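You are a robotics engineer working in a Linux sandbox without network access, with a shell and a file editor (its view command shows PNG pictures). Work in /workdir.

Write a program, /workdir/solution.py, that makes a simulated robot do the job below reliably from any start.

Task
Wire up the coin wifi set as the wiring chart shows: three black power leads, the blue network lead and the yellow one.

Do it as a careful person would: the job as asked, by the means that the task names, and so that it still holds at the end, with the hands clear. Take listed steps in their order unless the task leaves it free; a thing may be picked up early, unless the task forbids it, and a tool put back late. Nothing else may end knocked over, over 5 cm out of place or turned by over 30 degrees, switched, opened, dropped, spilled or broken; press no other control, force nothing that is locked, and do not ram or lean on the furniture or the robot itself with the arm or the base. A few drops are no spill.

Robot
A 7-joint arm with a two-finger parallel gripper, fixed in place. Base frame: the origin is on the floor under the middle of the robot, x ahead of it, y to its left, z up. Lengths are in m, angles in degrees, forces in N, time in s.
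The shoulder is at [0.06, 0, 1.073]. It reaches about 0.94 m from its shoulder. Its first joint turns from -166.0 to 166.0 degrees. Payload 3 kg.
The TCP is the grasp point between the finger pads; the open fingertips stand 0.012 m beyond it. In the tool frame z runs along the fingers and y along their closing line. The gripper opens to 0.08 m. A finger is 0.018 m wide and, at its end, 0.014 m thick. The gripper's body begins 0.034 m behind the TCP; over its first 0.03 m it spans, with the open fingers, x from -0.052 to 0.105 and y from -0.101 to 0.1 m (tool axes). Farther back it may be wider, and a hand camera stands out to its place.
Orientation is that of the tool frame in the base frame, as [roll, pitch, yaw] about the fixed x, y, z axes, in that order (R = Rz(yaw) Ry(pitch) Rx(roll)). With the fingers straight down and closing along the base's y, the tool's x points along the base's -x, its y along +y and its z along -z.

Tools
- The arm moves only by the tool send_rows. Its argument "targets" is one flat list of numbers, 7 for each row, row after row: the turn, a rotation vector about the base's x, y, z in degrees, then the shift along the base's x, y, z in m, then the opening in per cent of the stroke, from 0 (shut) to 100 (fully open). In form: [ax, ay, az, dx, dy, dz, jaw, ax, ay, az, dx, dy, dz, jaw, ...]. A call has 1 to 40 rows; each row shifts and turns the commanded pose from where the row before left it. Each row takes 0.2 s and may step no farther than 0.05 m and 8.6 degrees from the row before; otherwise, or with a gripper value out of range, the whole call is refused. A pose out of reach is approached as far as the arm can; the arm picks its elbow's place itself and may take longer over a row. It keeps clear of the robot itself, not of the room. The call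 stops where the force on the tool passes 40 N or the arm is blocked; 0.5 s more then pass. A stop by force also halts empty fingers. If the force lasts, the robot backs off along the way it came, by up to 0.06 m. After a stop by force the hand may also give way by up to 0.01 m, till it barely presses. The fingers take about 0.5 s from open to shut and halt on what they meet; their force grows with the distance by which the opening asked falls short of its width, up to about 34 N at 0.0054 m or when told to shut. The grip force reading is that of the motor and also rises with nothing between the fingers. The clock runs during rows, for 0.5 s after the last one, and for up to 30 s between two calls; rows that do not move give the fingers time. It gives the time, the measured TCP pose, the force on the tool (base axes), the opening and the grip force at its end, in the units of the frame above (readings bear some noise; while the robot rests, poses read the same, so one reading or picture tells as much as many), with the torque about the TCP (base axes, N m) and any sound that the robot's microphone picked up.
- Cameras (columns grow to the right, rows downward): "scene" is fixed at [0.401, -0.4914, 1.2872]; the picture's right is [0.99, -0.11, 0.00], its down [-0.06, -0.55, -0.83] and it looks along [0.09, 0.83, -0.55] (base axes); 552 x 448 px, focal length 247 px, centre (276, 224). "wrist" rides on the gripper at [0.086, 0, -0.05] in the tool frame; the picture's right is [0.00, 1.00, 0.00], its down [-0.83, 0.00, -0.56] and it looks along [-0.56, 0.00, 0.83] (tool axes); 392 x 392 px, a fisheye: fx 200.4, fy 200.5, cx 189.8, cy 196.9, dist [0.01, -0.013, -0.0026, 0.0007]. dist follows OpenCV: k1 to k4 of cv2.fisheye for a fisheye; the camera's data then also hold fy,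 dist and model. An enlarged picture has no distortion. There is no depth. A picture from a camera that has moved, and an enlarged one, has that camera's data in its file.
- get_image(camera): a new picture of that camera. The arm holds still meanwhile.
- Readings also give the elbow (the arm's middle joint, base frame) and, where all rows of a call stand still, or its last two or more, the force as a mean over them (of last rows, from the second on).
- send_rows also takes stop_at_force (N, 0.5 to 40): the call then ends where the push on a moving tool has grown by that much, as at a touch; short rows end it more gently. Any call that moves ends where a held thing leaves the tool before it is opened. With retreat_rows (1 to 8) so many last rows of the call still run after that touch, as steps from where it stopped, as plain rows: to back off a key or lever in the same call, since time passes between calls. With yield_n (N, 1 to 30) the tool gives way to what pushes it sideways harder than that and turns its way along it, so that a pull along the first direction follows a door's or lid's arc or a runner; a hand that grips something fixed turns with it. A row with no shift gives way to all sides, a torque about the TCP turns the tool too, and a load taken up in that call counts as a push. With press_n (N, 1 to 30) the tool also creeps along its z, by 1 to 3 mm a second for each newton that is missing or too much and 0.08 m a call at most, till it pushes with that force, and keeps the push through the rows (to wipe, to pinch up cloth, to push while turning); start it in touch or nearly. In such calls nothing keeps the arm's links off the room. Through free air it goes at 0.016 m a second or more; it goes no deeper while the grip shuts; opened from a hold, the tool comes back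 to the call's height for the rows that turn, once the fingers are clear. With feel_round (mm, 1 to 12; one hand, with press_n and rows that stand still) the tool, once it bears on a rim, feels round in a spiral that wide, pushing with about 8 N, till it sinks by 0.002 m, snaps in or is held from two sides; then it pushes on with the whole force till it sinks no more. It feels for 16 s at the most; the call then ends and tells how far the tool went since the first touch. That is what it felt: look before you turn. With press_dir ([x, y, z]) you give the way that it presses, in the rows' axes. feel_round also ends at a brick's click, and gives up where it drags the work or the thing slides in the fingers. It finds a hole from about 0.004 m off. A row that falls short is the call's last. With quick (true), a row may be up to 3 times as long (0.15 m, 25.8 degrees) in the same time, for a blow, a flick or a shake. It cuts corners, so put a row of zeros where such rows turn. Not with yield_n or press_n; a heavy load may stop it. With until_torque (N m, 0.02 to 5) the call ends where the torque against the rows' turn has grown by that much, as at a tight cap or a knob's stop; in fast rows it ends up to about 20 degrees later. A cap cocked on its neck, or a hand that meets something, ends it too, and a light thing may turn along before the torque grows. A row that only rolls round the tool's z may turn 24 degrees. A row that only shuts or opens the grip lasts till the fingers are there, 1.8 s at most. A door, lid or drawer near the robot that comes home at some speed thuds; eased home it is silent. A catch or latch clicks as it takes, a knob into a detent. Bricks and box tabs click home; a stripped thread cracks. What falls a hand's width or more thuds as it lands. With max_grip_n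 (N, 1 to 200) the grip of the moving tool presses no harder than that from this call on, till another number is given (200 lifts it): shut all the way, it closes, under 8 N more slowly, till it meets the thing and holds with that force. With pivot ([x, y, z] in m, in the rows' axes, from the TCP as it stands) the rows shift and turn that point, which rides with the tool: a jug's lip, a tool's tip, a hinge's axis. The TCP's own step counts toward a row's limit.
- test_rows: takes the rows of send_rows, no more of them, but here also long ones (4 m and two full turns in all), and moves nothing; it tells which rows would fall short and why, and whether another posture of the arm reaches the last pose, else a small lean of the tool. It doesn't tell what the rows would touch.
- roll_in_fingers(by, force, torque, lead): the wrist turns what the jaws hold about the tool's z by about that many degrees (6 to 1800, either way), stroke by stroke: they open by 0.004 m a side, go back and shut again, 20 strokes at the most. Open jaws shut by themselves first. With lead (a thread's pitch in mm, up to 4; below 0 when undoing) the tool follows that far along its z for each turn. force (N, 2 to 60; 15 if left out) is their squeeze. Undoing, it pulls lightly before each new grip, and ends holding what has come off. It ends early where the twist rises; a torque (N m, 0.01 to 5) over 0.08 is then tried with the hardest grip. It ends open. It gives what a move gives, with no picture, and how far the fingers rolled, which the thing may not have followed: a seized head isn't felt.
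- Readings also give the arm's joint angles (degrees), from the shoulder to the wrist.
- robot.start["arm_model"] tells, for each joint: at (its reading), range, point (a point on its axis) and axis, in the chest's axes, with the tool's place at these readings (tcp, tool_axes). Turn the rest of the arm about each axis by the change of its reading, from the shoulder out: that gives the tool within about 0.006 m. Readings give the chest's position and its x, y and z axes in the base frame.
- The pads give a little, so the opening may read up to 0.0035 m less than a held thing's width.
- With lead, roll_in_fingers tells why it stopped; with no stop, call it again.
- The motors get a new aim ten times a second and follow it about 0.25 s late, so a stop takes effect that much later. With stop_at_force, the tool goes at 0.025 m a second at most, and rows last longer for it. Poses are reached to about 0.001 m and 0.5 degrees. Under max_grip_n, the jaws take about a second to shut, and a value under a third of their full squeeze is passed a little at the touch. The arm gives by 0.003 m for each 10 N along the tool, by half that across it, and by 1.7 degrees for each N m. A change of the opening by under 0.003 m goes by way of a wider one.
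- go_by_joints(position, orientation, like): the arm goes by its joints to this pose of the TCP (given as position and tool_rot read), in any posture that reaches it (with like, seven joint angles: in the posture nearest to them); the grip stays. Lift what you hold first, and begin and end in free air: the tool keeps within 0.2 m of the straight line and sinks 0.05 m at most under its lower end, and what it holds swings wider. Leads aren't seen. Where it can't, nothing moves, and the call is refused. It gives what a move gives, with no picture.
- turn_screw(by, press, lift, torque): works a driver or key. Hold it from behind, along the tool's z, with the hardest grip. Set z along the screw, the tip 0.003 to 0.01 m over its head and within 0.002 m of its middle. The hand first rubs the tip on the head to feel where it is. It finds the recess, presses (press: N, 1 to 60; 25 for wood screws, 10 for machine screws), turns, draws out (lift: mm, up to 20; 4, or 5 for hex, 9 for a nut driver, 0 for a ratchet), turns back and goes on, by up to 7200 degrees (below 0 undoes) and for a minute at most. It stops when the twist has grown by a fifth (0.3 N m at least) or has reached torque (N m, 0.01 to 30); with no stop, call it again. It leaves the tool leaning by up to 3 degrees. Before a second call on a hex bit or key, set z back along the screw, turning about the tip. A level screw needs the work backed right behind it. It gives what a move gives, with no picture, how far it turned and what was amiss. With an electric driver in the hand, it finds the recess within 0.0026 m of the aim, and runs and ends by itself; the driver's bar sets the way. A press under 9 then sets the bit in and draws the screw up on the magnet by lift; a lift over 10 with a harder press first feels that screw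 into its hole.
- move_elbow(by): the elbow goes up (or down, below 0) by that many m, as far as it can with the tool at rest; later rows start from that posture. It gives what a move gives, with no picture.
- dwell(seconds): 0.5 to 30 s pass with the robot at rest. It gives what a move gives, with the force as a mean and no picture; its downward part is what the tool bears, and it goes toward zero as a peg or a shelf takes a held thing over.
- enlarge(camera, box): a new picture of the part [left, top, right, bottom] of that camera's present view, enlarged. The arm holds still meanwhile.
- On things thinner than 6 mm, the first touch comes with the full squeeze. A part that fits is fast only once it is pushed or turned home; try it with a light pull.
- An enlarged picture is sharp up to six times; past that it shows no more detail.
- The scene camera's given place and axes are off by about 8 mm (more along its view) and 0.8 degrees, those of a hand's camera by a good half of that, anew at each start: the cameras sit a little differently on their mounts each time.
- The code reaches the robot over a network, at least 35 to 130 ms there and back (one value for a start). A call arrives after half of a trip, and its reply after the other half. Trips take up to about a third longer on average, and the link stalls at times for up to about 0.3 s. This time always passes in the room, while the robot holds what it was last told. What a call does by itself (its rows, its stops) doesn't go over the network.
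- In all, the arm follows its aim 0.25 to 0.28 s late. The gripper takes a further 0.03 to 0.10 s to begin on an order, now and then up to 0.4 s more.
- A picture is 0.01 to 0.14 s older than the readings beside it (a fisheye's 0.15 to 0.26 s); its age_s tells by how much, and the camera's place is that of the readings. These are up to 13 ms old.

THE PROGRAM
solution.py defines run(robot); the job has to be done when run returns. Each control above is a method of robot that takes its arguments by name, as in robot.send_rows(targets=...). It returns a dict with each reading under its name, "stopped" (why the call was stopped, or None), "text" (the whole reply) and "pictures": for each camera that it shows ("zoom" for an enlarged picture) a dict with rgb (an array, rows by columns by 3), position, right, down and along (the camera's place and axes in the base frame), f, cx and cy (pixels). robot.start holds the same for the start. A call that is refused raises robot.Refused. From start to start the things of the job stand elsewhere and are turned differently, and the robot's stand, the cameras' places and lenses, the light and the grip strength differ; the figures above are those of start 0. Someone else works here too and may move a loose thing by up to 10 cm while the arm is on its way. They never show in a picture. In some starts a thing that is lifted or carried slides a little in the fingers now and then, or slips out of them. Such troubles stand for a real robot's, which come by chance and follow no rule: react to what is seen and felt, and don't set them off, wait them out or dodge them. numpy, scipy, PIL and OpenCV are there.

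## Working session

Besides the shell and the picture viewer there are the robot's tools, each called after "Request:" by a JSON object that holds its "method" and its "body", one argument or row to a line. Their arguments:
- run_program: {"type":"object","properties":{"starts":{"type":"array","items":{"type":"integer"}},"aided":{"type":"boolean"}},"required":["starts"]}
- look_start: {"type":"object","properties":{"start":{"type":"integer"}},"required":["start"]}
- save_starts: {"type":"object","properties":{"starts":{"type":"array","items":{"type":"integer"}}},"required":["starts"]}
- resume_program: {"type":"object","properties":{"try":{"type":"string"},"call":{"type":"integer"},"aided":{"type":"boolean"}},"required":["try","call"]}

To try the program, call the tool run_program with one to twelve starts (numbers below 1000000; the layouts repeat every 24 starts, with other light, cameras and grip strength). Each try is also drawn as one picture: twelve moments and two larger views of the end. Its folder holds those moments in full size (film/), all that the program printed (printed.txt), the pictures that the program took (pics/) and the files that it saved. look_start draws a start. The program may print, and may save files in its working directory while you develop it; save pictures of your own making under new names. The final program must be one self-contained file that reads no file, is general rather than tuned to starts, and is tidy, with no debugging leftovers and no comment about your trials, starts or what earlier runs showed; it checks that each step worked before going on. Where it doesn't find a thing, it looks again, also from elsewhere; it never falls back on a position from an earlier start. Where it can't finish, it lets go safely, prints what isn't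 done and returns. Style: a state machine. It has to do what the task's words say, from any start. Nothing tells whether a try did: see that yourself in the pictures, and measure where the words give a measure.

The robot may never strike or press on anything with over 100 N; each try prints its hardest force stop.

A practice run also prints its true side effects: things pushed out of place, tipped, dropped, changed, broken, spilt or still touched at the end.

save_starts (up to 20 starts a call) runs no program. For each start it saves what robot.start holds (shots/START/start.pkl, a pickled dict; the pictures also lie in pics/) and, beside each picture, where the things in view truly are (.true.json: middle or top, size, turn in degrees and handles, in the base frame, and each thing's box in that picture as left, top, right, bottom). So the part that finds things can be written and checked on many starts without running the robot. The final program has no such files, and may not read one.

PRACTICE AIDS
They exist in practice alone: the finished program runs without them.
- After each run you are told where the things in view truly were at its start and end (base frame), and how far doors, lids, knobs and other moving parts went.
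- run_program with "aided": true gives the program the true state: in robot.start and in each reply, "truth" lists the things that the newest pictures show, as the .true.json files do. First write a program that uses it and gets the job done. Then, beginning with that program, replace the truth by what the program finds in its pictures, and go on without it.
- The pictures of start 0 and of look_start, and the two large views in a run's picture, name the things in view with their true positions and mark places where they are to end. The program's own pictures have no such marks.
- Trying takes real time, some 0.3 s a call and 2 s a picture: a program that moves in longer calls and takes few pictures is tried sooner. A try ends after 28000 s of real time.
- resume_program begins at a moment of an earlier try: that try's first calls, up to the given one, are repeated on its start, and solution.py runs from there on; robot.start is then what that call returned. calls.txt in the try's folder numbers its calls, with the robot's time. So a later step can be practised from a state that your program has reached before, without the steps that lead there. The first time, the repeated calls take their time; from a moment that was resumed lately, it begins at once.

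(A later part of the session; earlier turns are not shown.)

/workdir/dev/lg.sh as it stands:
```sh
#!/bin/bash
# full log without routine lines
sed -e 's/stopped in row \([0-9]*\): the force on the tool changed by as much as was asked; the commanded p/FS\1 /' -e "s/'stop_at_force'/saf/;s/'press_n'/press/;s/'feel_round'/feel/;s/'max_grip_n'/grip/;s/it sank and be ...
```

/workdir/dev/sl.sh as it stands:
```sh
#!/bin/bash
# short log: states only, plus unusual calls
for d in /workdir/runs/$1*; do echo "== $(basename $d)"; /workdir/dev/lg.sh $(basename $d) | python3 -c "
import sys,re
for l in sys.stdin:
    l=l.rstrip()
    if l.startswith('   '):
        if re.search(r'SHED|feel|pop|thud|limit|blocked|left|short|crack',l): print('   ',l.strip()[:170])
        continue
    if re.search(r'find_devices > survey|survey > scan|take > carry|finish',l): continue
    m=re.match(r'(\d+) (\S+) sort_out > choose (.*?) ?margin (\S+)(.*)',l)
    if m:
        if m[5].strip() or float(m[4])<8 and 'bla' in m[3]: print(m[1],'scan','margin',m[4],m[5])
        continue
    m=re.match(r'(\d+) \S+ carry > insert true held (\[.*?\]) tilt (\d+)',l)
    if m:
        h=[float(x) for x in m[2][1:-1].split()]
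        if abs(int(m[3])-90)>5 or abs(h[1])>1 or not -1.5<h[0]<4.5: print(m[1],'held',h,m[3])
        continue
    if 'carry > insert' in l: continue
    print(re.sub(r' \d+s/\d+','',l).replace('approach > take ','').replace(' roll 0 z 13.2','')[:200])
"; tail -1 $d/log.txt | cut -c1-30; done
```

```bash
cd /workdir && sed -n 1,300p src/h_job.py
```

```text
# ---------------------------------------------------------------- the job

# The wiring chart: the two sockets of each lead, by its colour.
CHART = {"black": [("hub 24 V", "aerial 24 V"), ("hub 9 V", "modem 9 V"), ("hub 5 V", "timer 5 V")],
         "blue": [("modem LAN", "timer NET IN")], "yellow": [("timer NET OUT", "aerial LAN")]}
TRIES = 20                  # for each lead
HOME = -0.0135              # a plug's middle when it is fully in
CARRY_Z = 0.06
AHEAD = np.array([1.0, 0.0, 0.0])
LEANS = [(0, 0), (5, 0), (9, 0), (13, 0), (14, 8), (16, 12), (20, 14)]      # pitch and roll of the hand at ever farther sockets
SEATED_GRIP = np.array([0.004, 0, -0.007])      # from the TCP to the middle of a plug that is gripped in its socket

# Camera place and hand pitch for a look over the whole table.
LOOKOUTS = [((-0.15, 0.12, 0.45), -26), ((-0.21, 0.19, 0.45), -19), ((-0.19, 0.05, 0.45), -21)]

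# Camera place, hand angles and devices for the pictures that fix the row and the camera's mount.
SURVEY = [((-0.20, 0.33, 0.17), (0, 15, 0), ("modem", "hub")), ((-0.15, 0.28, 0.19), (40, -15, 0), ("modem",)),
          ((-0.15, 0.28, 0.17), (-45, 0, 10), ("hub",)), ((-0.17, 0.10, 0.12), (0, 20, -15), ("hub", "timer")),
          ((-0.17, -0.06, 0.22), (30, -15, 0), ("timer",)), ((-0.17, -0.10, 0.15), (-25, 10, 15), ("timer", "aerial"))]


def seated(colour, socket):
    return Plug(colour, socket_place(socket) + HOME * AHEAD, 0, 1.0)


def shut_in(plug, socket):
    """Whether a plug in the socket would hang over this one."""
    return plug.p[0] > -0.1 and abs(plug.p[1] - SOCKETS[socket][1]) < 0.035


class Step:
    """One thing to do with a lead: the state that begins it, the plug, its mate and where the plug is to go."""

    def __init__(self, cost, state, plug, mate, grasp, socket=None):
        self.cost, self.state, self.plug, self.mate, self.grasp, self.socket = cost, state, plug, mate, grasp, socket
        self.fold = fold([plug])            # what the cable swings about
        self.sideways = False               # whether a network plug turned out to lie on its narrow side
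        self.line = None                    # the course of a lead that is pinched
        self.landing = None                 # where the mate is to lie if the lead is hoisted
        self.shunned = np.zeros((0, 2))     # places that the plug has to keep away from


class Job:
    """A state machine: each state is a method that returns the next one, or None at the end."""

    def __init__(self, robot):
        self.arm, self.pairing = Arm(robot), Pairing()
        self.plugged, self.loose = {}, []           # plugs by their socket, and those on the table
        self.doubtful, self.felt = [], set()        # sockets to be checked by touch, and those that were
        self.failures, self.pinches = [], []        # plugs that could not be taken, and spots that were pinched
        self.sideways, self.unplugged = [], []      # plugs left on their narrow side, and sockets that were emptied again
        self.tries, self.idle_looks = {wire: 0 for wires in CHART.values() for wire in wires}, 0
        self.sheet = self.step = self.held = None

    # ------------------------------------------------ helpers

    def room(self):
        return Room(self.plugged.values())

    def plugs(self):
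        return [*self.plugged.values(), *self.loose]

    def pairs(self, colour):
        """The two plugs of each lead of a colour; None stands for one that isn't seen."""
        if colour == "black":
            return self.pairing.pairs()
        return [([plug for plug in self.plugs() if plug.colour == colour] + [None, None])[:2]]

    def mate(self, plug):
        return next((a if b is plug else b for a, b in self.pairs(plug.colour) if plug in (a, b)), None)

    def empty(self, wire):
        return [socket for socket in wire if socket not in self.plugged]

    def on_side(self, plug):
        return plug and any(old.colour == plug.colour and old.offset(plug) < 0.015 for old in self.sideways)

    def pose_at(self, socket, held=SEATED_GRIP):
        """The hand's place and angles with a plug in the socket: upright, or leaning towards the shoulder to reach it."""
        p = socket_place(socket) + HOME * AHEAD
        side = np.sign(p[1] - self.arm.frame.local(SHOULDER)[1]) * (SOCKETS[socket][0] == "power")
        for pitch, roll in LEANS:
            angles = np.array([0, pitch, side * roll], float)
            if self.arm.reaches(p - SEATED_GRIP, angles):
                break
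        return p - turn(AHEAD, angles[2]) @ held, angles

    def pitch_at(self, socket):
        return self.pose_at(socket)[1][1]

    def plan_grasp(self, plug, pitch=0.0):
        if self.on_side(plug):
            return None
        grasp = plan_grasp(self.sheet, relief(self.sheet, plug, self.plugs()), self.room(), self.arm, plug, pitch)
        if grasp:
            grasp.cost += PINCH_COST * sum(old.offset(plug) < 0.01 for old in self.failures)
        return grasp

    def plan_pinch(self, plug, mate):
        """A step that moves a plug by its cable, pinched as near to the plug as the fingers have room; or None."""
        if self.on_side(plug):
            return None
        line, heights = course(self.sheet, plug, mate, self.plugs()), relief(self.sheet, plug, self.plugs())
        colour, room, best = (plug or mate).colour, self.room(), None
        for k in range(int((PLUG_LENGTH + 0.018) / STRIDE), min(len(line) - 4, int(0.75 * CABLE_LENGTH[colour] / STRIDE))):
            cost = 15 * (k * STRIDE - PLUG_LENGTH) + 3 * sum(np.linalg.norm(line[k] - old) < 0.02 for old in self.pinches)
            if not best or PINCH_COST + cost < best.grasp.cost:
                grasp = pinch_at(self.sheet, heights, room, self.arm, colour, line[k], bearing(line[k - 3] - line[k + 3]))
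                if grasp:
                    grasp.cost += cost
                    best = Step(0.9, self.pinch, plug or Plug(colour, np.r_[line[8], PLUG_Z], 0), mate, grasp)
                    best.line = line
        return best

    def plan_landing(self, step, plug, pivot, radius, margin=0.06, reach=0.72):
        """Where a plug is best laid down in this step, out of the way of the leads that come before its own."""
        shunned = [step.shunned]
        for colour in itertools.takewhile(plug.colour.__ne__, CHART):
            for a, b in filter(self.empty, CHART[colour]):
                shunned += [np.linspace(stub(a), stub(b), 20) - [out, 0] for out in (0.02, 0.06, 0.1)]
        tethers = [(self.arm.frame.local(SHOULDER), reach)]
        if step.mate in self.plugged.values():
            tethers.append((step.mate.p, CABLE_LENGTH[plug.colour] - 0.06))
        others = [p for p in self.loose if p is not step.plug and (p is not step.mate or plug is step.plug)]
        heights = relief(self.sheet, step.plug, self.plugs())
        return plan_landing(self.sheet, heights, plug, pivot, radius, margin, tethers, others, np.vstack(shunned))

    def plan_hoist(self, step):
        """The step, made to lift the whole lead by its plug and lay it out afresh."""
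        length, wires = CABLE_LENGTH[step.plug.colour], CHART[step.plug.colour]
        other = next(b if a == step.socket else a for a, b in wires if step.socket in (a, b))
        near = Plug(step.plug.colour, np.r_[stub(other), PLUG_Z], 0)
        pivot, margin = stub(step.socket) - [0.06, 0], 0.12 if near.kind == "power" else 0.08
        step.landing = self.plan_landing(step, near, pivot, 0.82 * length, margin, min(1.15 - length, 0.72))
        step.cost = 0.1 * (step.grasp.cost - step.landing.score)
        return step

    def plan_unplug(self, plug, mate):
        socket = next(name for name, inside in self.plugged.items() if inside is plug)
        grasp = Grasp(7 + 3 * self.unplugged.count(socket), *self.pose_at(socket), 2 * HALF_WIDTH[plug.kind] + 0.01)
        return Step(0, self.unplug, plug, mate, grasp, socket)

    def travel(self, p, angles, height=0.085, arch=0.0, step=0.035, **options):
        arm = self.arm
        angles = np.r_[arm.wrist_yaw(p, angles[0]), angles[1:]]
        stops = self.room().route((arm.p, arm.angles), (p, angles), arm.opening, height, arch)
        return arm.send(arm.rows(stops, step), **options) and np.linalg.norm(arm.p - p) < 0.01

    def carry_to(self, p, yaw):
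        """Take what is held there in an arch, so that its cable swings over the other leads."""
        angles, arch = (yaw, self.step.grasp.angles[1], 0), 0.2 * CABLE_LENGTH[self.step.plug.colour]
        return self.travel(p, angles, CARRY_Z, arch, 0.02)

    def point_camera(self, place, angles):
        self.travel(np.array(place) - hand_axes(*angles) @ CAMERA, angles)
        if self.arm.p[2] > 0.3:
            self.arm.relax()
        return self.arm.look()

    def close_up(self, grasp):
        """A sheet of the table round a grasp, seen from just above it."""
        arm, room, angles = self.arm, self.room(), np.array([grasp.angles[0], 0, 0])
        arm.opening = grasp.opening
        for ahead in (0.045, 0.02, 0.0):
            p = np.r_[(grasp.p + ahead * heading(angles[0]))[:2], 0.085]
            if room.lowest(p, angles, arm.opening) < 0.07:
                break
        self.travel(p, angles)
        view = arm.zoom(arm.look(), np.r_[grasp.p[:2], PLUG_Z] + block(-0.05, 0.05, 0.05, 0) @ turn(UP, angles[0]).T)
        return Sheet([view], arm.frame, grasp.p[:2] - 0.07, grasp.p[:2] + 0.07, 0.0004)

    def come_down(self, grasp):
        """Lower the open fingers into a grasp; False if something is in the way."""
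        arm, above = self.arm, grasp.p + 0.014 * UP
        arm.opening, angles = grasp.opening, np.r_[arm.wrist_yaw(above, grasp.angles[0]), grasp.angles[1:]]
        if not (self.travel(above + 0.012 * UP, angles, height=0.07) and arm.settle(above, angles)):
            return False
        if abs(arm.angles - angles).max() > 3:
            return False
        if arm.move(grasp.p, angles, step=0.0012, stop_at_force=3) and np.linalg.norm(grasp.p - arm.p) > 0.0006:
            arm.move(grasp.p, angles, stop_at_force=3)
        reached = arm.p[2] < grasp.top
        if reached and (arm.stopped or arm.force[2] > 2):
            arm.move(arm.p + 0.0007 * UP)
        return reached

    def shut_on_plug(self):
        """Shut lightly, and squeeze only if the plug alone is between the fingers."""
        arm, step = self.arm, self.step
        arm.grip(0, 8)
        step.sideways = step.plug.kind == "net" and 0.010 < arm.gap < 0.0126
        width = 0.012 if step.sideways else 2 * HALF_WIDTH[step.plug.kind]
        if not -0.003 < arm.gap - width < 0.0012:
            return False
        arm.grip(0)
        return -0.003 < arm.gap - width < 0.0012

    def shed(self):
        """Tip the held plug's tail down, so that a cable that lies across it slides off."""
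        arm, sign = self.arm, -1 if self.step.grasp.backwards else 1
        p = np.r_[min(arm.p[0], -0.1), arm.p[1], 0.12]
        for pitch in (55, 40, 25):
            angles = (arm.angles[0], sign * pitch, 0)
            if arm.reaches(p, angles) and self.room().lowest(p, angles, arm.gap) < p[2] - 0.01:
                self.travel(p, angles, CARRY_Z, step=0.015)
                return arm.rest(1.0)

    def holding(self):
        return self.arm.gap > 0.007

    def let_go(self, opening):
        """Open so far, rise clear of the devices and open fully, so that nothing rides along."""
        arm = self.arm
        arm.grip(opening)
        arm.move(np.r_[arm.p[:2], max(arm.p[2], 0.075)], step=0.012)
        arm.grip(STROKE)

    # ------------------------------------------------ finding things

    def find_devices(self):
        arm = self.arm
        views = [View(picture) for picture in arm.reply["pictures"].values()]
        arm.move(np.r_[arm.p[:2], 1.1])
        for way in (45, 0, -45, 90, -90, None):
            row, misfit = find_row(views)
            if misfit < 0.7:
                arm.move(row.world([-0.2, 0.1, 0.35]), (row.yaw, 0, 0))
                row, misfit = find_row([arm.look()])
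                if misfit < 0.45:
                    arm.work_in(row)
                    return self.survey
            if way is not None:
                arm.move(0.4 * heading(way) + 1.15 * UP, (way, 15, 0))
                views = [arm.look()]
        print("The coin wifi set was not found.")
        return self.finish

    def survey(self):
        arm, sightings = self.arm, []
        for nearer in (0.0, 0.02, -0.02):
            for place, angles, devices in SURVEY:
                wide = self.point_camera(place + nearer * UP, angles)
                for device in devices:
                    expected = {name: socket_place(name) for name in SOCKETS if name.startswith(device)}
                    view = arm.zoom(wide, np.vstack([p + block(0, 0, 0.025, 0.02) for p in expected.values()]))
                    sightings += [(view, *found) for found in find_sockets(view, arm.frame, expected, 0.025).items()]
            if len(sightings) >= 10:
                row, arm.mount, miss = adjust(sightings, arm.frame)
                arm.work_in(row)
                if len({name.split()[0] for (_, name, _), m in zip(sightings, miss) if m < 0.6}) >= 3 and np.median(miss) < 0.5:
                    return self.scan
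        print("The sockets were not found.")
        return self.finish

    def scan(self):
        """Look over the whole table, from another place each time that a look has led to nothing."""
        arm, (place, pitch) = self.arm, LOOKOUTS[self.idle_looks % len(LOOKOUTS)]
        wide = self.point_camera(place, (0, pitch, 0))
        tiles = [arm.zoom(wide, [x, y, 0] + block(-0.11, 0.11, 0.116, 0))
                 for y in place[1] + 0.216 * np.arange(-2, 3) for x in (-0.225, -0.08)]
        self.sheet = Sheet(tiles, arm.frame, (TABLE_EDGE - 0.01, place[1] - 0.54), (0.005, place[1] + 0.54), 0.0006)
        pops, arm.heard = arm.heard.count("pop"), ""
        if pops:
            self.felt.clear()
        bare = [socket for socket, plug in self.plugged.items()
                if socket not in self.felt and fit_plug(self.sheet, plug, 0.006, 6).score < 0.05]
        self.doubtful = list(self.plugged) if pops > len(bare) else bare
        return self.check_socket if self.doubtful else self.sort_out

    def sort_out(self):
        """Find the loose plugs, and which of the black ones belong together."""
        self.loose = []
        for colour, wires in CHART.items():
            taken = [plug for plug in self.plugged.values() if plug.colour == colour]
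            if len(taken) < 2 * len(wires):
                self.loose += find_plugs(self.sheet, colour, 2 * len(wires) - len(taken), taken)
        if any(map(self.empty, CHART["black"])):
            self.pairing.update(self.sheet, self.plugs())
        return self.choose

    # ------------------------------------------------ deciding

    def choose(self):
        """Go on with the first colour that is open; only if a second look brings no way to do so, turn to a later one."""
        colours = [c for c, wires in CHART.items() if any(self.empty(w) and self.tries[w] < TRIES for w in wires)]
        for colour in colours if self.idle_looks else colours[:1]:
            steps = [(step, wire) for pair, wire in self.share_out(colour) for step in self.steps(pair, wire)]
            if steps:
                self.step, wire = min(steps, key=lambda option: option[0].cost)
                self.tries[wire], self.idle_looks = self.tries[wire] + 1, 0
                return self.step.state
        self.idle_looks += 1
        return self.scan if colours and self.idle_looks < len(LOOKOUTS) else self.finish

    def share_out(self, colour):
        """Give each lead of a colour the two sockets that it reaches with the least dragging."""
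        def misfit(pair, wire):
            inside = {socket for socket, plug in self.plugged.items() if plug in pair}
```

```bash
cd /workdir && sed -n 300,560p src/h_job.py; cat dev/p_run.py
```

```text
            inside = {socket for socket, plug in self.plugged.items() if plug in pair}
            ends = [plug for plug in pair if plug in self.loose]
            if inside or not ends:
                return 10 * len(inside - set(wire))
            near, far = sorted(Leg(ends, socket).pull for socket in wire)
            return 3 * near + far

        pairs = self.pairs(colour)
        return zip(pairs, min(itertools.permutations(CHART[colour]), key=lambda wires: sum(map(misfit, pairs, wires))))

    def steps(self, pair, wire):
        """The ways to bring one lead on: to plug in one of its ends, or else to bring one into the open."""
        if self.tries[wire] >= TRIES:
            return []
        ends = [(plug, mate) for plug, mate in (pair, pair[::-1]) if plug in self.loose or mate and not plug and self.idle_looks]
        unplugs = [self.plan_unplug(plug, mate) for plug, mate in (pair, pair[::-1]) if plug in self.plugged.values()]
        for step in unplugs:
            if step.socket not in wire:
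                step.cost, step.socket = -1, None
                return [step]
        if not (ends and self.empty(wire)):
            return []
        grasps = {plug: self.plan_grasp(plug) for plug, _ in ends if plug}
        limit = max(PINCH_COST, min((grasp.cost for grasp in grasps.values() if grasp), default=np.inf))
        if limit > PINCH_COST:
            remedies = [step for step in (*itertools.starmap(self.plan_pinch, ends), *unplugs) if step and step.grasp.cost < limit]
            if remedies:
                step = min(remedies, key=lambda step: step.grasp.cost)
                return [self.plan_hoist(step) if step.socket else step]
        steps = []
        for (plug, mate), socket in itertools.product(ends, self.empty(wire)):
            if grasps.get(plug) and grasps[plug].cost <= limit and (mate or self.idle_looks):
                pitch = self.pitch_at(socket)
                grasp = self.plan_grasp(plug, pitch) if pitch else None
                if not grasp or grasp.cost > limit + 1:
                    grasp = grasps[plug]
                cost = 0.15 * grasp.cost + 0.7 * (grasp.angles[1] < pitch) + self.harm(plug, mate, socket)
                step = Step(cost, self.make_way, plug, mate, grasp, socket)
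                stuck = not mate or self.on_side(mate) or mate in grasps and mate.p[0] > -0.1 and (
                    not grasps[mate] or grasps[mate].cost > 8 or shut_in(mate, socket))
                steps.append(self.plan_hoist(step) if stuck else step)
        return steps

    def harm(self, plug, mate, socket):
        """How much plugging this in would cover or drag the plugs that are still loose."""
        leg = Leg([p for p in (plug, mate) if p in self.loose], socket)
        cost = sum(leg.covers(p) * (1.5 if p.colour == plug.colour else 0.4) for p in self.loose if p is not plug)
        cost += sum(0.5 * leg.covers(p, 0.27) for p in self.loose if p.colour == plug.colour and p not in (plug, mate))
        if mate in self.loose:
            cost += 0.5 + 15 * leg.pull + 0.5 * (leg.swing(plug) > leg.swing(mate)) - 5 * (plug.p[0] - mate.p[0])
            cost -= 5 * (leg.fold[0] < TABLE_EDGE - 0.04)       # a lead that hangs over the edge may slide off
        return cost

    def make_way(self):
        """First lay a plug of another lead aside, if the next step would leave that lead with no end to take it by."""
        step = self.step
        for colour in CHART:
            for pair in self.pairs(colour):
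                ends = sorted((plug for plug in pair if plug in self.loose), key=lambda plug: plug.p[0])
                if step.plug in pair or not any(shut_in(plug, step.socket) for plug in ends):
                    continue
                grasps = {plug: grasp for plug in ends for grasp in [self.plan_grasp(plug)] if grasp and grasp.cost < 8}
                if grasps and all(shut_in(plug, step.socket) for plug in grasps):
                    plug = min(grasps, key=lambda plug: grasps[plug].cost)
                    self.step = Step(0, None, plug, self.mate(plug), grasps[plug])
                    self.step.shunned = Leg([step.plug], step.socket).line
                    return self.approach
        return self.approach

    # ------------------------------------------------ moving a plug by its cable

    def pinch(self):
        """Look at the cable from close by, and pinch it lightly."""
        arm, step = self.arm, self.step
        self.pinches.append(step.grasp.p[:2])
        sheet, flip = self.close_up(step.grasp), 180 * step.grasp.backwards
        xy, yaw = fit_cable(sheet, step.plug.colour, step.grasp.p[:2], step.grasp.angles[0] - flip)
        grasp = pinch_at(sheet, relief(sheet, None, []), self.room(), arm, step.plug.colour, xy, yaw)
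        if not grasp:
            return self.choose
        step.grasp = grasp
        if self.come_down(grasp):
            arm.grip(0.002)
            if 0.0024 < arm.gap < 0.005:
                return self.shift
        self.let_go(0.016)
        return self.scan

    def shift(self):
        """Draw the plug out backwards and up, and lay it on a free place."""
        arm, step, line = self.arm, self.step, self.step.line
        k = np.linalg.norm(line - arm.p[:2], axis=1).argmin()
        ahead, pivot, yaw = k * STRIDE - PLUG_LENGTH / 2, line[:k + 60][-1], arm.angles[0] - 180 * step.grasp.backwards
        laid = self.plan_landing(step, step.plug, pivot, ahead + np.linalg.norm(line[k] - pivot))
        height, angles = 0.04 + 0.9 * min(ahead, 0.3), (laid.yaw + 180 * step.grasp.backwards, 0, 0)
        end = laid.p - ahead * heading(laid.yaw) + 0.011 * UP
        top = np.r_[(laid.p - min(ahead, 0.05) * heading(laid.yaw))[:2], height]
        back = arm.p - 0.035 * heading(yaw) + 0.035 * UP
        back[0] = min(back[0], max(arm.p[0], -0.11))
        done = (arm.move(back, step=0.005, stop_at_force=5) and self.travel(top, angles, height, step=0.01, stop_at_force=5)
                and self.room().free([(arm.p, arm.angles), (end, arm.angles)], arm.opening)
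                and arm.move(end, step=0.01, stop_at_force=4))
        if not done:
            arm.move(np.r_[arm.p[:2], max(0.02, self.room().lowest(arm.p, arm.angles, 0.02))], step=0.01, stop_at_force=4)
        self.pairing.moved(step.plug, laid if done else None)
        self.let_go(0.016)
        return self.scan

    # ------------------------------------------------ moving a plug by its body

    def approach(self):
        """Look at the plug again from close by, and plan its grasp from that."""
        step, plug = self.step, self.step.plug
        sheet = self.close_up(step.grasp)
        seen = fit_plug(sheet, plug, 0.011, 12)
        if seen.score < 0.3 or seen.offset(plug) > 0.013:
            self.failures.append(plug)
            return self.scan
        others = [Plug(p.colour, p.p + seen.p - plug.p, p.yaw) for p in self.plugs() if p is not plug]
        grasp = plan_grasp(sheet, relief(sheet, seen, [seen, *others]), self.room(), self.arm, seen, step.grasp.angles[1])
        if not grasp or grasp.cost > max(step.grasp.cost + 3, PINCH_COST):
            self.failures.append(plug)
            return self.choose
        plug.p, plug.yaw, step.grasp = seen.p, seen.yaw, grasp
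        return self.take

    def take(self):
        arm, step, plug = self.arm, self.step, self.step.plug
        self.pairing.moved(plug, plug)
        if not (self.come_down(step.grasp) and self.shut_on_plug()):
            self.failures.append(plug)
        elif step.sideways and step.mate in self.plugged.values():
            self.sideways.append(plug)
        else:
            self.held = np.array([(plug.p - arm.p) @ heading(plug.yaw), 0, (plug.p[2] - arm.p[2]) / heading(arm.angles[2])[0]])
            arm.move(np.r_[arm.p[:2], 0.035], step=0.006)
            if lies_across(self.sheet, relief(self.sheet, plug, self.plugs()), plug, -0.09, -0.012):
                self.shed()
            if not self.holding():
                self.failures.append(plug)
            elif step.grasp.backwards or not step.socket or step.grasp.angles[1] < self.pitch_at(step.socket):
                return self.lay_down
            else:
                return self.hoist if step.landing or step.sideways else self.carry
        self.let_go(step.grasp.opening)
        return self.scan

    def unplug(self):
        """Draw a plug out of its socket, since that is the wrong one or since its mate can't be reached."""
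        arm, step, self.held = self.arm, self.step, SEATED_GRIP
        socket = self.plan_unplug(step.plug, step.mate).socket
        self.unplugged.append(socket)
        if not (self.come_down(step.grasp) and self.shut_on_plug()):
            self.let_go(step.grasp.opening)
            return self.scan
        del self.plugged[socket]
        arm.move(np.r_[-0.05, arm.p[1:]], step=0.002)
        arm.heard = arm.heard.replace("pop", "", 1)
        return self.hoist if step.landing else self.lay_down

    def hoist(self):
        """Lift the plug until its whole lead hangs free, and trail that out so that the mate lies flat on a free place."""
        arm, step, length = self.arm, self.step, CABLE_LENGTH[self.step.plug.colour]
        landing, height = step.landing or self.plan_hoist(step).landing, length + 0.06
        foot, end = np.array([-0.17, np.clip(arm.p[1], -0.2, 0.3), 0.14]), landing.p - 0.8 * length * heading(landing.yaw)
        end = np.array([min(end[0], -0.12), end[1], 0.55 * height])
        yaw = wrap(landing.yaw + 180)
        yaw += step.sideways * np.copysign(90, arm.wrist_middle(foot) - yaw)
        if not (self.carry_to(foot, yaw) and arm.move(np.r_[foot[:2], height], stop_at_force=5) and self.holding()):
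            arm.move(foot, step=0.02)
            return self.lay_down
        arm.move(np.r_[(landing.p + 0.06 * heading(yaw))[:2], height], step=0.012)
        arm.rest(3.0)
        arm.move(end, step=0.012)
        self.pairing.moved(step.mate, landing)
        step.fold = (landing.p + end)[:2] / 2
        return self.carry if self.holding() and not step.sideways else self.lay_down

    def carry(self):
        arm, (before, angles) = self.arm, self.pose_at(self.step.socket, self.held + 0.02 * AHEAD)
        if self.carry_to(np.r_[-0.075, before[1], CARRY_Z], 0):
            if arm.move(before, angles, step=0.008) and arm.settle(before, angles) and self.holding():
                return self.insert
        return self.lay_down

    def insert(self):
        """Push the plug in, feeling for the hole if need be, until it snaps home."""
        arm, snaps = self.arm, self.arm.heard.count("snap")
        arm.move(arm.p + 0.027 * AHEAD, step=0.0015, stop_at_force=16)
        for spiral in (4, 7):
            if arm.heard.count("snap") == snaps and self.holding():
                arm.press(AHEAD, 18, 10, feel_round=spiral)
        return self.try_hold if arm.heard.count("snap") > snaps else self.withdraw

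    def try_hold(self):
        """A plug that is home stands a light pull."""
        arm, step, x = self.arm, self.step, self.arm.p[0]
        arm.press(-AHEAD, 3, 5)
        if arm.p[0] < x - 0.005 or not self.holding():
            return self.withdraw
        arm.move(arm.p + 0.008 * AHEAD, step=0.001, stop_at_force=14)
        self.plugged[step.socket] = seated(step.plug.colour, step.socket)
        self.pairing.moved(step.plug, self.plugged[step.socket])
        self.let_go(2 * HALF_WIDTH[step.plug.kind] + 0.008)
        return self.check_socket if self.doubtful else self.scan

    def withdraw(self):
        self.arm.move(np.r_[-0.05, self.arm.p[1:]], step=0.005)
        return self.lay_down

    def lay_down(self):
        """Put the plug on a free place, from where it can be taken afresh."""
        arm, step, plug, flip = self.arm, self.step, self.step.plug, 180 * self.step.grasp.backwards
        if self.holding():
            plug.p = np.r_[arm.p[:2], PLUG_Z]
            laid = self.plan_landing(step, plug, step.fold, np.linalg.norm(plug.p[:2] - step.fold))
            self.carry_to(laid.p + 0.03 * UP, laid.yaw + flip)
        if self.holding():
            arm.move(np.r_[arm.p[:2], PLUG_Z + 0.001 - self.held[2]], step=0.002, stop_at_force=3)
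        laid = Plug(plug.colour, np.r_[arm.p[:2], PLUG_Z], arm.angles[0] + flip)
        self.pairing.moved(plug, laid if self.holding() else None)
        if step.sideways:
            self.sideways.append(laid)
        self.let_go(0.024)
        return self.scan

    def check_socket(self):
        """Feel for a plug that may have been pulled out, and push it home if it is there."""
        arm, plug, self.held = self.arm, self.plugged[self.doubtful.pop()], SEATED_GRIP
        step = self.step = self.plan_unplug(plug, self.mate(plug))
        self.felt.add(step.socket)
        del self.plugged[step.socket]
        reached = self.come_down(step.grasp)
        if reached and self.shut_on_plug():
            arm.move(arm.p + 0.01 * AHEAD, step=0.001, stop_at_force=14)
            return self.try_hold
        if not reached or self.holding():
            self.plugged[step.socket] = plug
        else:
            self.pairing.moved(plug, None)
        self.let_go(step.grasp.opening)
        return self.check_socket if self.doubtful else self.scan

    def finish(self):
        for colour, wires in CHART.items():
            for a, b in filter(self.empty, wires):
                print(f"Not done: the {colour} lead from {a} to {b}.")


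def run(robot):
    state = Job(robot).find_devices
    while state:
        state = state()


import pickle, time, traceback
import ctypes
_c = ctypes.CDLL('libc.so.6'); _c.mallopt(-3, 32 << 20); _c.mallopt(-1, 1 << 30); cv2.setNumThreads(1)
LOG = open('log.txt', 'w')
np.set_printoptions(precision=1, suppress=True, linewidth=170)
def log(*a): print(*a, file=LOG, flush=True)
def mm(p): return np.round(np.asarray(p) * 1000, 1)
def pl(p): return p and f"{p.colour[:3]}({p.p[0]*1000:.0f},{p.p[1]*1000:.0f},{p.yaw:.0f}|{p.score:.2f})"
LAID = []; _pl = plan_landing
def plan_landing(*a): LAID.append(_pl(*a)); return LAID[-1]
class Spy:
    def __init__(self, robot):
        self.r, self.n, self.pics, self.start, self.Refused, self.truth, self.job = robot, 0, 0, robot.start, robot.Refused, robot.start.get('truth'), None
    def __getattr__(self, name):
        def call(**k):
            out = getattr(self.r, name)(**k); self.n += 1
            if name in ('get_image', 'enlarge'):
                self.pics += 1
                if name == 'get_image': self.truth = out.get('truth')
            elif self.job and (out.get('stopped') or out.get('heard') or len(k) > 1):
                f = self.job.arm.frame
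                log('      ', self.n, name[:4], {a: b for a, b in k.items() if a not in ('targets', 'press_dir')}, mm(f.local(out['position'])), 'F', np.array(out['contact_force']) @ f.R, out['finger_gap'], str(out.get('stopped') or '')[:90], out.get('heard', ''))
            return out
        return call
_shed = Job.shed
def shed(job): _shed(job); log('      SHED', mm(job.arm.p), job.arm.angles)
Job.shed = shed
def run(robot):
    spy = Spy(robot); job = spy.job = Job(spy); arm = job.arm; state = job.find_devices; rec = []; t0 = time.time()
    if 'resume' in globals(): state = resume(job) or state
    while state:
        name = state.__name__
        try: state = state()
        except Exception: log(traceback.format_exc()); print('CRASH', name); break
        f = arm.frame; T = [t for t in spy.truth or [] if 'plug' in t['name']]
        note = ''
        if name == 'survey': note = f'{f.o.tolist()} {f.yaw} {arm.mount.tolist()}'
        if name == 'sort_out':
            note = ' '.join(map(pl, job.loose)) + f' | in {list(job.plugged)} margin {np.sort(job.pairing.cost)[1]:.1f}'
            if T:
                def near(p): return min(range(len(T)), key=lambda i: np.linalg.norm(f.local(T[i]['centre']) - p.p))
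                bad = [pl(p) for p in job.loose if np.linalg.norm(f.local(T[near(p)]['centre']) - p.p) > .008]
                if bad: note += f' FALSE {bad}'
                if len(T) == 10 and any(p.colour == 'black' for p in job.loose):
                    if any(a and b and near(a) ^ 1 != near(b) for a, b in job.pairing.pairs()): note += ' MISPAIRED'
                side = [mm(f.local(t['centre'])[:2]).tolist() for t in T if 'net' in t['name'] and t['tilt'] > 86 and t['foot_top_z'][1] - t['foot_top_z'][0] > .0145 and t['centre'][2] < .75]
                if side: note += f' SIDE {side}'
                odd = [(mm(f.local(t['centre'])).tolist(), t['tilt']) for t in T if not -.002 < f.local(t['centre'])[2] < .009 and f.local(t['centre'])[0] < -.016]
                if odd: note += f' RAISED {odd}'
            if len(job.loose) + len(job.plugged) < 10: note += ' MISSING'
            rec.append(dict(pics=spy.pics, call=spy.n, truth=spy.truth, o=f.o, yaw=f.yaw, mount=arm.mount, plugged={s: p.colour for s, p in job.plugged.items()}))
            pickle.dump(rec, open('rec.pkl', 'wb'))
        if name in ('make_way', 'approach'):
            g = job.step.grasp; note = f'{pl(job.step.plug)} -> {job.step.socket} cost {g.cost:.1f} {"BACK" * g.backwards} {f'PITCH {g.angles[1]:.0f} ' * int(g.angles[1] > 0)}roll {g.angles[2]:.0f} z {g.p[2]*1000:.1f}'
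        if name == 'pinch': g = job.step.grasp; note = f'{pl(job.step.plug)} s {np.linalg.norm(job.step.line - g.p[:2], axis=1).argmin() * 3 - 48} at {mm(g.p[:2])} gap {arm.gap}'
        if name == 'hoist': note = f'landing {pl(job.step.landing)}'
        if name in ('shift', 'lay_down'): note = f'to {pl(LAID[-1]) if LAID else None} at {mm(arm.p[:2])}'
        if name == 'scan' and job.doubtful: note = str(job.doubtful)
        if name == 'take': note = f'gap {arm.gap} held {None if job.held is None else mm(job.held)}'
        if name == 'carry' and state == job.insert and T:
            w = arm.look(); arm.zoom(w, arm.p + box_edges(-.032, .032, -.01, .01, 0.006, .012) @ arm.R.T)
            T = [t for t in spy.truth if 'plug' in t['name']]
            t = min(T, key=lambda t: np.linalg.norm(f.local(t['centre']) - arm.p)); note = f"true held {mm(f.local(t['centre']) - arm.p)} tilt {t['tilt']} pic {spy.pics} j {arm.reply['joint angles']}"
        if name == 'sort_out' and len(rec) > 8 and len(rec[-9]['plugged']) >= len(job.plugged): print('STUCK'); state = None
        if (name, state and state.__name__) not in (('choose', 'make_way'), ('scan', 'sort_out'), ('choose', 'pinch')): log(spy.n, f"{arm.reply['clock']:.0f}s/{time.time()-t0:.0f}", name, '>', state and state.__name__, note)
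    print('plugged', len(job.plugged), 'tries', list(job.tries.values()))
```

```bash
cd /workdir && ls runs | tail -30; dev/sl.sh 022_start32; dev/sl.sh 022_start37; cat dev/t18.py dev/lib.py
```

```text
013_start27
014_start27
014_start34
015_start27
016_start27
016_start34
017_start27
017_start34
018_start25
018_start26
018_start28
018_start29
019_start25
019_start30
019_start31
019_start32
019_start33
019_start41
020_start31
020_start32
021_start25
021_start31
021_start32
021_start41
022_start31
022_start32
022_start35
022_start36
022_start37
022_start41
== 022_start32
48 bla(-46,230,-96|0.70) -> hub 9 V cost 3.3  roll 8 z 16.1
58 take > hoist gap 0.0106 held [  2.4   0.  -10.4]
64 hoist > carry landing bla(-180,530,96|-3.12)
96 bla(-164,92,-112|0.67) -> hub 5 V cost 0.1 
132 scan margin 1.1  MISPAIRED
132 choose > unplug
    142 send {} [-49.8 274.7  33. ] F [ 0.3 -1.   0.8] 0.0107  pop
142 unplug > lay_down
147 lay_down > scan to bla(-120,440,43|-1.59) at [-119.3  439.9]
160 scan margin 15.0  MISPAIRED
164 bla(-186,137,-119|0.69) -> modem 9 V cost 0.5 
202 scan margin 11.8  MISPAIRED
206 bla(-108,414,-40|0.74) -> hub 5 V cost 2.4  roll 0 z 16.6
    SHED [-110.8  416.6  120.4] [-39.5  55.    0.3]
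224 held [1.2, -0.4, -8.5] 99
244 scan margin 21.2  MISPAIRED
256 pinch > shift bla(-174,344,116|0.76) s 39 at [-141.3  292. ] gap 0.0037
262 shift > scan to bla(-150,440,127|-0.75) at [-113.7  389.2]
276 scan margin 13.9  MISPAIRED
280 bla(-139,421,80|0.65) -> timer 5 V cost 0.1 
    302 send {press: 18, feel: 4} [-17.8  60.6  32.7] F [ 0.4  0.1 -2.2] 0.0105 stopped in row 10: sank  snap
320 scan margin 13.9  MISPAIRED
324 pinch > choose bla(-172,-10,121|0.63) s 18 at [-150.8  -48.4] gap 0.0141
336 pinch > shift bla(-149,2,121|0.54) s 18 at [-126.1  -38.5] gap 0.0034
342 shift > scan to bla(-200,-60,144|-0.38) at [-166.8  -84.9]
355 scan margin 16.1  MISPAIRED
359 bla(-206,-57,146|0.56) -> aerial 24 V cost 0.1 
399 scan margin 18.7  MISPAIRED
403 bla(-182,-30,110|0.52) -> hub 24 V cost 0.1 
447 blu(-154,236,-76|0.87) -> modem LAN cost 2.4  roll 0 z 16.6
490 blu(-192,228,-75|0.87) -> timer NET IN cost 0.1 
534 approach > choose yel(-95,94,91|0.79) -> timer NET OUT cost 1.9  roll -4 z 15.5
538 approach > choose yel(-95,94,91|0.79) -> timer NET OUT cost 6.1  roll -4 z 15.5
550 pinch > shift yel(-47,98,88|0.98) s 174 at [-61.9 -93.7] gap 0.0036
560 shift > scan to yel(-140,420,97|-4.03) at [-111.4  225.3]
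574 scan margin 18.7  RAISED [([-128.6, 302.6, 11.5], 74)]
579 yel(-128,301,-177|0.95) -> timer NET OUT cost 2.4  roll 0 z 16.6
    SHED [-124.3  300.3  121.4] [183.   39.8   0.1]
590 take > hoist gap 0.0114 held [  2.7   0.  -10.6]
599 hoist > lay_down landing yel(-130,-310,-88|-1.22)
604 lay_down > scan to yel(-180,-30,108|-0.32) at [-177.7  -30.8]
618 scan margin 18.7  FALSE ['yel(-169,-19,132|0.63)'] RAISED [([-170.6, -13.4, 18.5], 54)]
622 yel(-132,-236,-75|0.84) -> aerial LAN cost 0.1 
661 scan margin 18.7  RAISED [([-161.6, -5.4, 11.5], 72)]
666 yel(-160,-6,159|0.98) -> timer NET OUT cost 0.1 
    672 send {saf: 3} [-160.7   -7.8   12. ] F [-0.1  0.   0.5] 0.0225 stopped in row 12: the force on the tool passed its limit at 40 N (the readings are from a
    SHED [-160.3   -6.1  121.2] [159.1  39.9   0.2]
688 held [1.5, -0.1, -0.6] 70
    690 send {press: 18, feel: 4} [-21.  -57.9  36.7] F [-3.1 -0.1  0.7] 0.0146 stopped in row 10: sank
    691 send {press: 18, feel: 7} [-21.4 -56.9  37.5] F [-2.2 -0.3 -0.1] 0.0146 stopped in row 10: sank
691 insert > withdraw
692 withdraw > lay_down
698 lay_down > scan to yel(-190,-50,167|-2.28) at [-191.1  -49.1]
712 scan margin 18.7  RAISED [([-200.6, -43.4, 10.5], 76)]
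716 yel(-200,-44,107|0.76) -> timer NET OUT cost 0.1 
728 take > scan gap 0.0798 held [ 0.3  0.  -5.9]
741 scan margin 18.7  RAISED [([-198.6, -43.4, 10.5], 76)]
741 choose > unplug
    750 send {} [ -50.7 -176.5   32.4] F [-0.6  0.   0.6] 0.014  pop
750 unplug > hoist
756 hoist > carry landing yel(-210,110,104|-1.40)
765 held [4.7, -0.5, -6.6] 90
    767 send {press: 18, feel: 4} [ -17.3 -176.8   32.2] F [-1.4  0.7 -1.9] 0.014 stopped in row 10: sank  snap
785 scan margin 18.7  RAISED [([-195.6, 29.6, 10.5], 78)]
789 yel(-195,29,87|0.79) -> timer NET OUT cost 0.1 
801 take > scan gap 0.08 held [ 4.  0. -7.]
814 scan margin 18.7  RAISED [([-194.6, 28.6, 9.5], 80)]
814 choose > unplug
    824 send {} [ -49.4 -177.1   31.2] F [ 0.6 -0.3 -0.4] 0.0145  pop
824 unplug > hoist
830 hoist > carry landing yel(-210,110,104|-1.40)
839 held [4.5, -0.4, -5.6] 89
858 scan margin 18.7  RAISED [([-197.6, 27.6, 10.5], 78)]
858 choose > unplug
    868 send {} [ -49.  -177.9   31.7] F [0.5 0.8 1.2] 0.0146  pop
868 unplug > hoist
874 hoist > carry landing yel(-210,110,104|-1.40)
880 held [5.4, -0.5, -5.5] 90
899 scan margin 18.7  RAISED [([-195.6, 27.6, 10.5], 78)]
899 choose > unplug
    909 send {} [ -50.6 -178.7   32.4] F [-0.5 -0.5  0.4] 0.0143  pop
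909 unplug > hoist
915 hoist > carry landing yel(-210,110,104|-1.40)
942 scan margin 18.7  RAISED [([-195.6, 29.6, 10.5], 78)]
942 choose > unplug
    952 send {} [ -48.8 -177.1   32.9] F [0.2 0.2 0.1] 0.014  pop
952 unplug > hoist
958 hoist > carry landing yel(-220,110,106|-1.51)
986 sort_out > None yel(-202,27,90|0.77)  margin 18.7 RAISED [([-202.6, 30.6, 10.5], 78)]
986 1438s/1630 sort_out > None
== 022_start37
48 bla(-113,265,-104|0.58) -> hub 5 V cost 0.3 
56 take > hoist gap 0.0104 held [ 1.9  0.  -7.3]
64 hoist > carry landing bla(-130,-180,-89|-2.10)
93 bla(-228,199,-79|0.57) -> modem 9 V cost 0.1 
133 bla(-268,191,-79|0.54) -> hub 9 V cost 0.1 
174 pinch > choose bla(-193,113,113|0.63) s 18 at [-175.8   71.2] gap 0.0144
179 pinch > choose bla(-175,117,133|0.49) s 42 at [-128.1   66.3] gap 0.0144
190 pinch > shift bla(-175,117,133|0.49) s 63 at [-113.9   50.8] gap 0.0035
196 shift > scan to bla(-230,70,140|-0.31) at [-163.3   15.3]
213 bla(-192,110,120|0.53) -> aerial 24 V cost 0.1 
    SHED [-190.5  107.9  120.7] [120.1  55.1   0.1]
249 scan margin 21.5  MISSING
261 pinch > shift bla(-162,-138,-96|0.58) s 60 at [-153.9  -52.8] gap 0.0036
267 shift > scan to bla(-210,-150,-112|-0.48) at [-179.2  -71.8]
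280 scan margin 12.8  MISSING
291 pinch > shift bla(-210,-155,-108|0.44) s 18 at [-197.4 -114.1] gap 0.0036
297 shift > scan to bla(-130,-150,-92|-0.64) at [-128.8 -108.7]
310 scan margin 12.5  MISSING
314 bla(-123,-149,-64|0.54) -> timer 5 V cost 0.1 
349 scan margin 12.5  MISSING
349 choose > scan
362 scan margin 12.5  MISSING
362 choose > unplug
    371 send {} [ -49.3 -233.    31.4] F [0.3 1.  0.1] 0.0102  pop
371 unplug > hoist
378 hoist > carry landing bla(-160,140,93|-2.91)
410 bla(-202,87,100|0.53) -> hub 24 V cost 0.3 
450 blu(-188,192,-89|0.90) -> modem LAN cost 0.1 
    SHED [-188.1  194.2  119.9] [-88.4  54.5  -0. ]
468 held [2.4, 0.4, -9.0] 96
    470 send {press: 18, feel: 4} [-14.9 390.   33.4] F [0.2 0.5 0.3] 0.014 stopped in row 10: sank  snap
493 approach > choose blu(-140,201,-76|0.94) -> timer NET IN cost 2.4  roll 0 z 16.6
506 pinch > shift blu(-140,201,-76|0.94) s 54 at [-164.1  277.7] gap 0.0031
512 shift > scan to blu(-190,180,-73|-0.25) at [-214.9  253.4]
525 scan margin 16.5  FALSE ['blu(-162,205,-74|0.72)'] RAISED [([-161.7, 201.9, 15.5], 60)]
    537 send {grip: 200} [-215.9  293.5   13.2] F [ 0.1  0.4 -0.5] 0.0034 stopped in row 2: the held thing left the tool; the commanded pose is now the measured one
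537 pinch > shift blu(-162,205,-74|0.72) s 84 at [-216.2  293.4] gap 0.0034
544 shift > scan to blu(-190,160,-102|-0.22) at [-167.3  265.5]
557 scan margin 16.5  RAISED [([-222.5, 203.3, 10.5], 103)]
562 blu(-223,204,169|0.78) -> timer NET IN cost 0.1 
571 take > scan gap 0.08 held [ 2.1  0.  -6.8]
585 scan margin 16.5  RAISED [([-223.2, 204.0, 10.5], 104)]
585 choose > unplug
    595 send {} [-49.9 390.1  31.3] F [0.3 0.1 0.4] 0.0138  pop
595 unplug > hoist
602 hoist > carry landing blu(-180,-50,-95|-0.46)
608 held [4.9, 0.8, -6.7] 94
    610 send {press: 18, feel: 4} [-17.3 389.5  31.2] F [ 1.1 -0.2 -0.6] 0.0138 stopped in row 10: sank  snap
628 scan margin 16.5  SIDE [[-176.7, 4.6]]
633 blu(-175,4,156|0.93) -> timer NET IN cost 0.1 
644 take > scan gap 0.08 held [ 4.  0. -7.]
658 scan margin 16.5  RAISED [([-177.4, 3.9, 9.5], 90)]
663 blu(-176,4,158|0.95) -> timer NET IN cost 0.1 
672 take > scan gap 0.0801 held [ 4.  0. -7.]
686 scan margin 16.5  RAISED [([-177.4, 3.9, 9.5], 90)]
701 pinch > scan blu(-176,3,156|0.94) s 63 at [-130.    28.8] gap 0.0792
714 scan margin 16.5  RAISED [([-178.1, 3.2, 9.5], 90)]
725 pinch > shift blu(-176,3,156|0.93) s 123 at [-123.    86.2] gap 0.0026
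732 shift > scan to blu(-190,-50,-104|-0.21) at [-155.4   91.4]
745 sort_out > None blu(-124,35,58|0.79) yel(-46,116,69|0.99) yel(-79,148,111|0.68)  margin 16.5 FALSE ['blu(-124,35,58|0.79)'] RAISED [([-124.3, 37.1, 14.5], 79)]
745 1039s/1162 sort_out > None
exec(open('/workdir/dev/lib.py').read())
r=Run(sys.argv[1]); ims=[]; a=sys.argv[2:]
calls=[x['call'] for x in r.rec]
if not a: a=calls
elif '-' in a[0]: lo,hi=map(int,a[0].split('-')); a=[c for c in calls if lo<=c<=hi]
for c in a:
    i=calls.index(int(c)); im=r.photo(i,.001 if len(a)<7 else .0015).copy(); cv2.putText(im,str(c),(5,20),0,.6,(255,0,0),2); ims.append(im)
save(tile(ims,1 if len(ims)<3 else 2 if len(ims)<7 else 3))
import glob, json, os, pickle, sys, time
from PIL import Image
for _f in sorted(glob.glob('/workdir/src/*.py')):
    exec(compile(open(_f).read(), _f, 'exec'))
def loadpic(path):
    path=path.replace('.png','')
    d=json.load(open(path+'.json')); d['rgb']=np.array(Image.open(path+'.png').convert('RGB')); return d
def load(path,mount=None): return View(loadpic(path),mount)
def save(im,path='/workdir/v/a.png'): Image.fromarray(np.asarray(im).astype(np.uint8)).save(path)
def tile(ims,cols):
    h=max(i.shape[0] for i in ims); w=max(i.shape[1] for i in ims)
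    rows=(len(ims)+cols-1)//cols; W=np.zeros((h*rows,w*cols,3),np.uint8)
    for k,i in enumerate(ims):
        if i.ndim==2: i=np.dstack([i]*3)
        W[h*(k//cols):h*(k//cols)+i.shape[0],w*(k%cols):w*(k%cols)+i.shape[1]]=i
    return W
np.set_printoptions(precision=4,suppress=True,linewidth=170)
class Run:
    def __init__(s,name):
        s.dir=sorted(glob.glob(f'/workdir/runs/{name}*'))[-1]; s.rec=pickle.load(open(s.dir+'/rec.pkl','rb'))
        s.files=[f for f in sorted(glob.glob(s.dir+'/pics/*.png'),key=lambda f:int(os.path.basename(f).split('_')[0])) if not os.path.basename(f).startswith('000')]
        r=s.rec[0]; s.row=Frame(r['o'],r['yaw']); s.mount=r['mount']
    def view(s,k): return load(s.files[k-1],s.mount)
    def sheet(s,i):
        n=s.rec[i]['pics']; return Sheet([s.view(k) for k in range(n-9,n+1)],s.row,(-.31,-.42),(0.005,.68),.0006)
    def plugged(s,i): return {k:seated(c,k) for k,c in s.rec[i]['plugged'].items()}
    def loose(s,i,sh):
        L=[]
        for c,n in dict(black=6,blue=2,yellow=2).items():
            t=[p for p in s.plugged(i).values() if p.colour==c]
            if len(t)<n: L+=find_plugs(sh,c,n-len(t),t)
        return L
    def photo(s,i,res=.001):
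        n=s.rec[i]['pics']; V=[s.view(k) for k in range(n-9,n+1)]
        y,x=np.meshgrid(.62-np.arange(int(.97/res))*res,.02-np.arange(round(.35/res))*res)
        G=s.row.world(np.stack([x,y,0*x+.002],-1)); best=np.full(x.shape,-1e9); im=np.zeros(x.shape+(3,),np.uint8)
        for v in V:
            uv=v.pixel(G); d=np.minimum(uv.min(-1),(392-uv).min(-1)); k=d>best; best[k]=d[k]; im[k]=v.sample(G)[k]
        return im
def pl(p): return p and f"{p.colour[:3]}({p.p[0]*1000:.0f},{p.p[1]*1000:.0f},{p.yaw:.0f}|{p.score:.2f})"
def show(sh):
    im=np.full(sh.shape+(3,),255.)
    for lay,c in ((sh.metal,(255,0,255)),(sh.ink['black'],(0,0,0)),(sh.ink['blue'],(0,80,255)),(sh.ink['yellow'],(230,180,0))):
        im=im*(1-lay[...,None])+lay[...,None]*c
    im[sh.seen==0]=(200,255,200)
    return np.ascontiguousarray(im.astype(np.uint8))
def draw(sh,P,im):
    for p in P:
        for part in p.parts():
            k=(sh.flat(part)-sh.lo)/sh.res
            cv2.polylines(im,[cv2.convexHull(np.round(k[:,::-1]*8).astype(np.int32))],True,(255,0,0),1,cv2.LINE_AA,3)
    return im
import ctypes
_c = ctypes.CDLL('libc.so.6'); _c.mallopt(-3, 32 << 20); _c.mallopt(-1, 1 << 30); cv2.setNumThreads(1)
```

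```bash
cd /workdir && python3 dev/t18.py 022_start32 && cp v/a.png v/a32.png && python3 dev/t18.py 022_start37 && cp v/a.png v/a37.png; cat runs/022_start32/printed.txt | head -40; ls runs/022_start32; cat shots/0/*true.json 2>/dev/null | head -5; ls shots/0 shots/0/pics
```

```text
STUCK
plugged 9 tries [4, 3, 4, 2, 13]
calls.txt
film
film.png
log.txt
pics
printed.txt
rec.pkl
solution.py
shots/0:
pics
start.pkl

shots/0/pics:
000_scene.json
000_scene.png
000_scene.true.json
000_wrist.json
000_wrist.png
000_wrist.true.json
```

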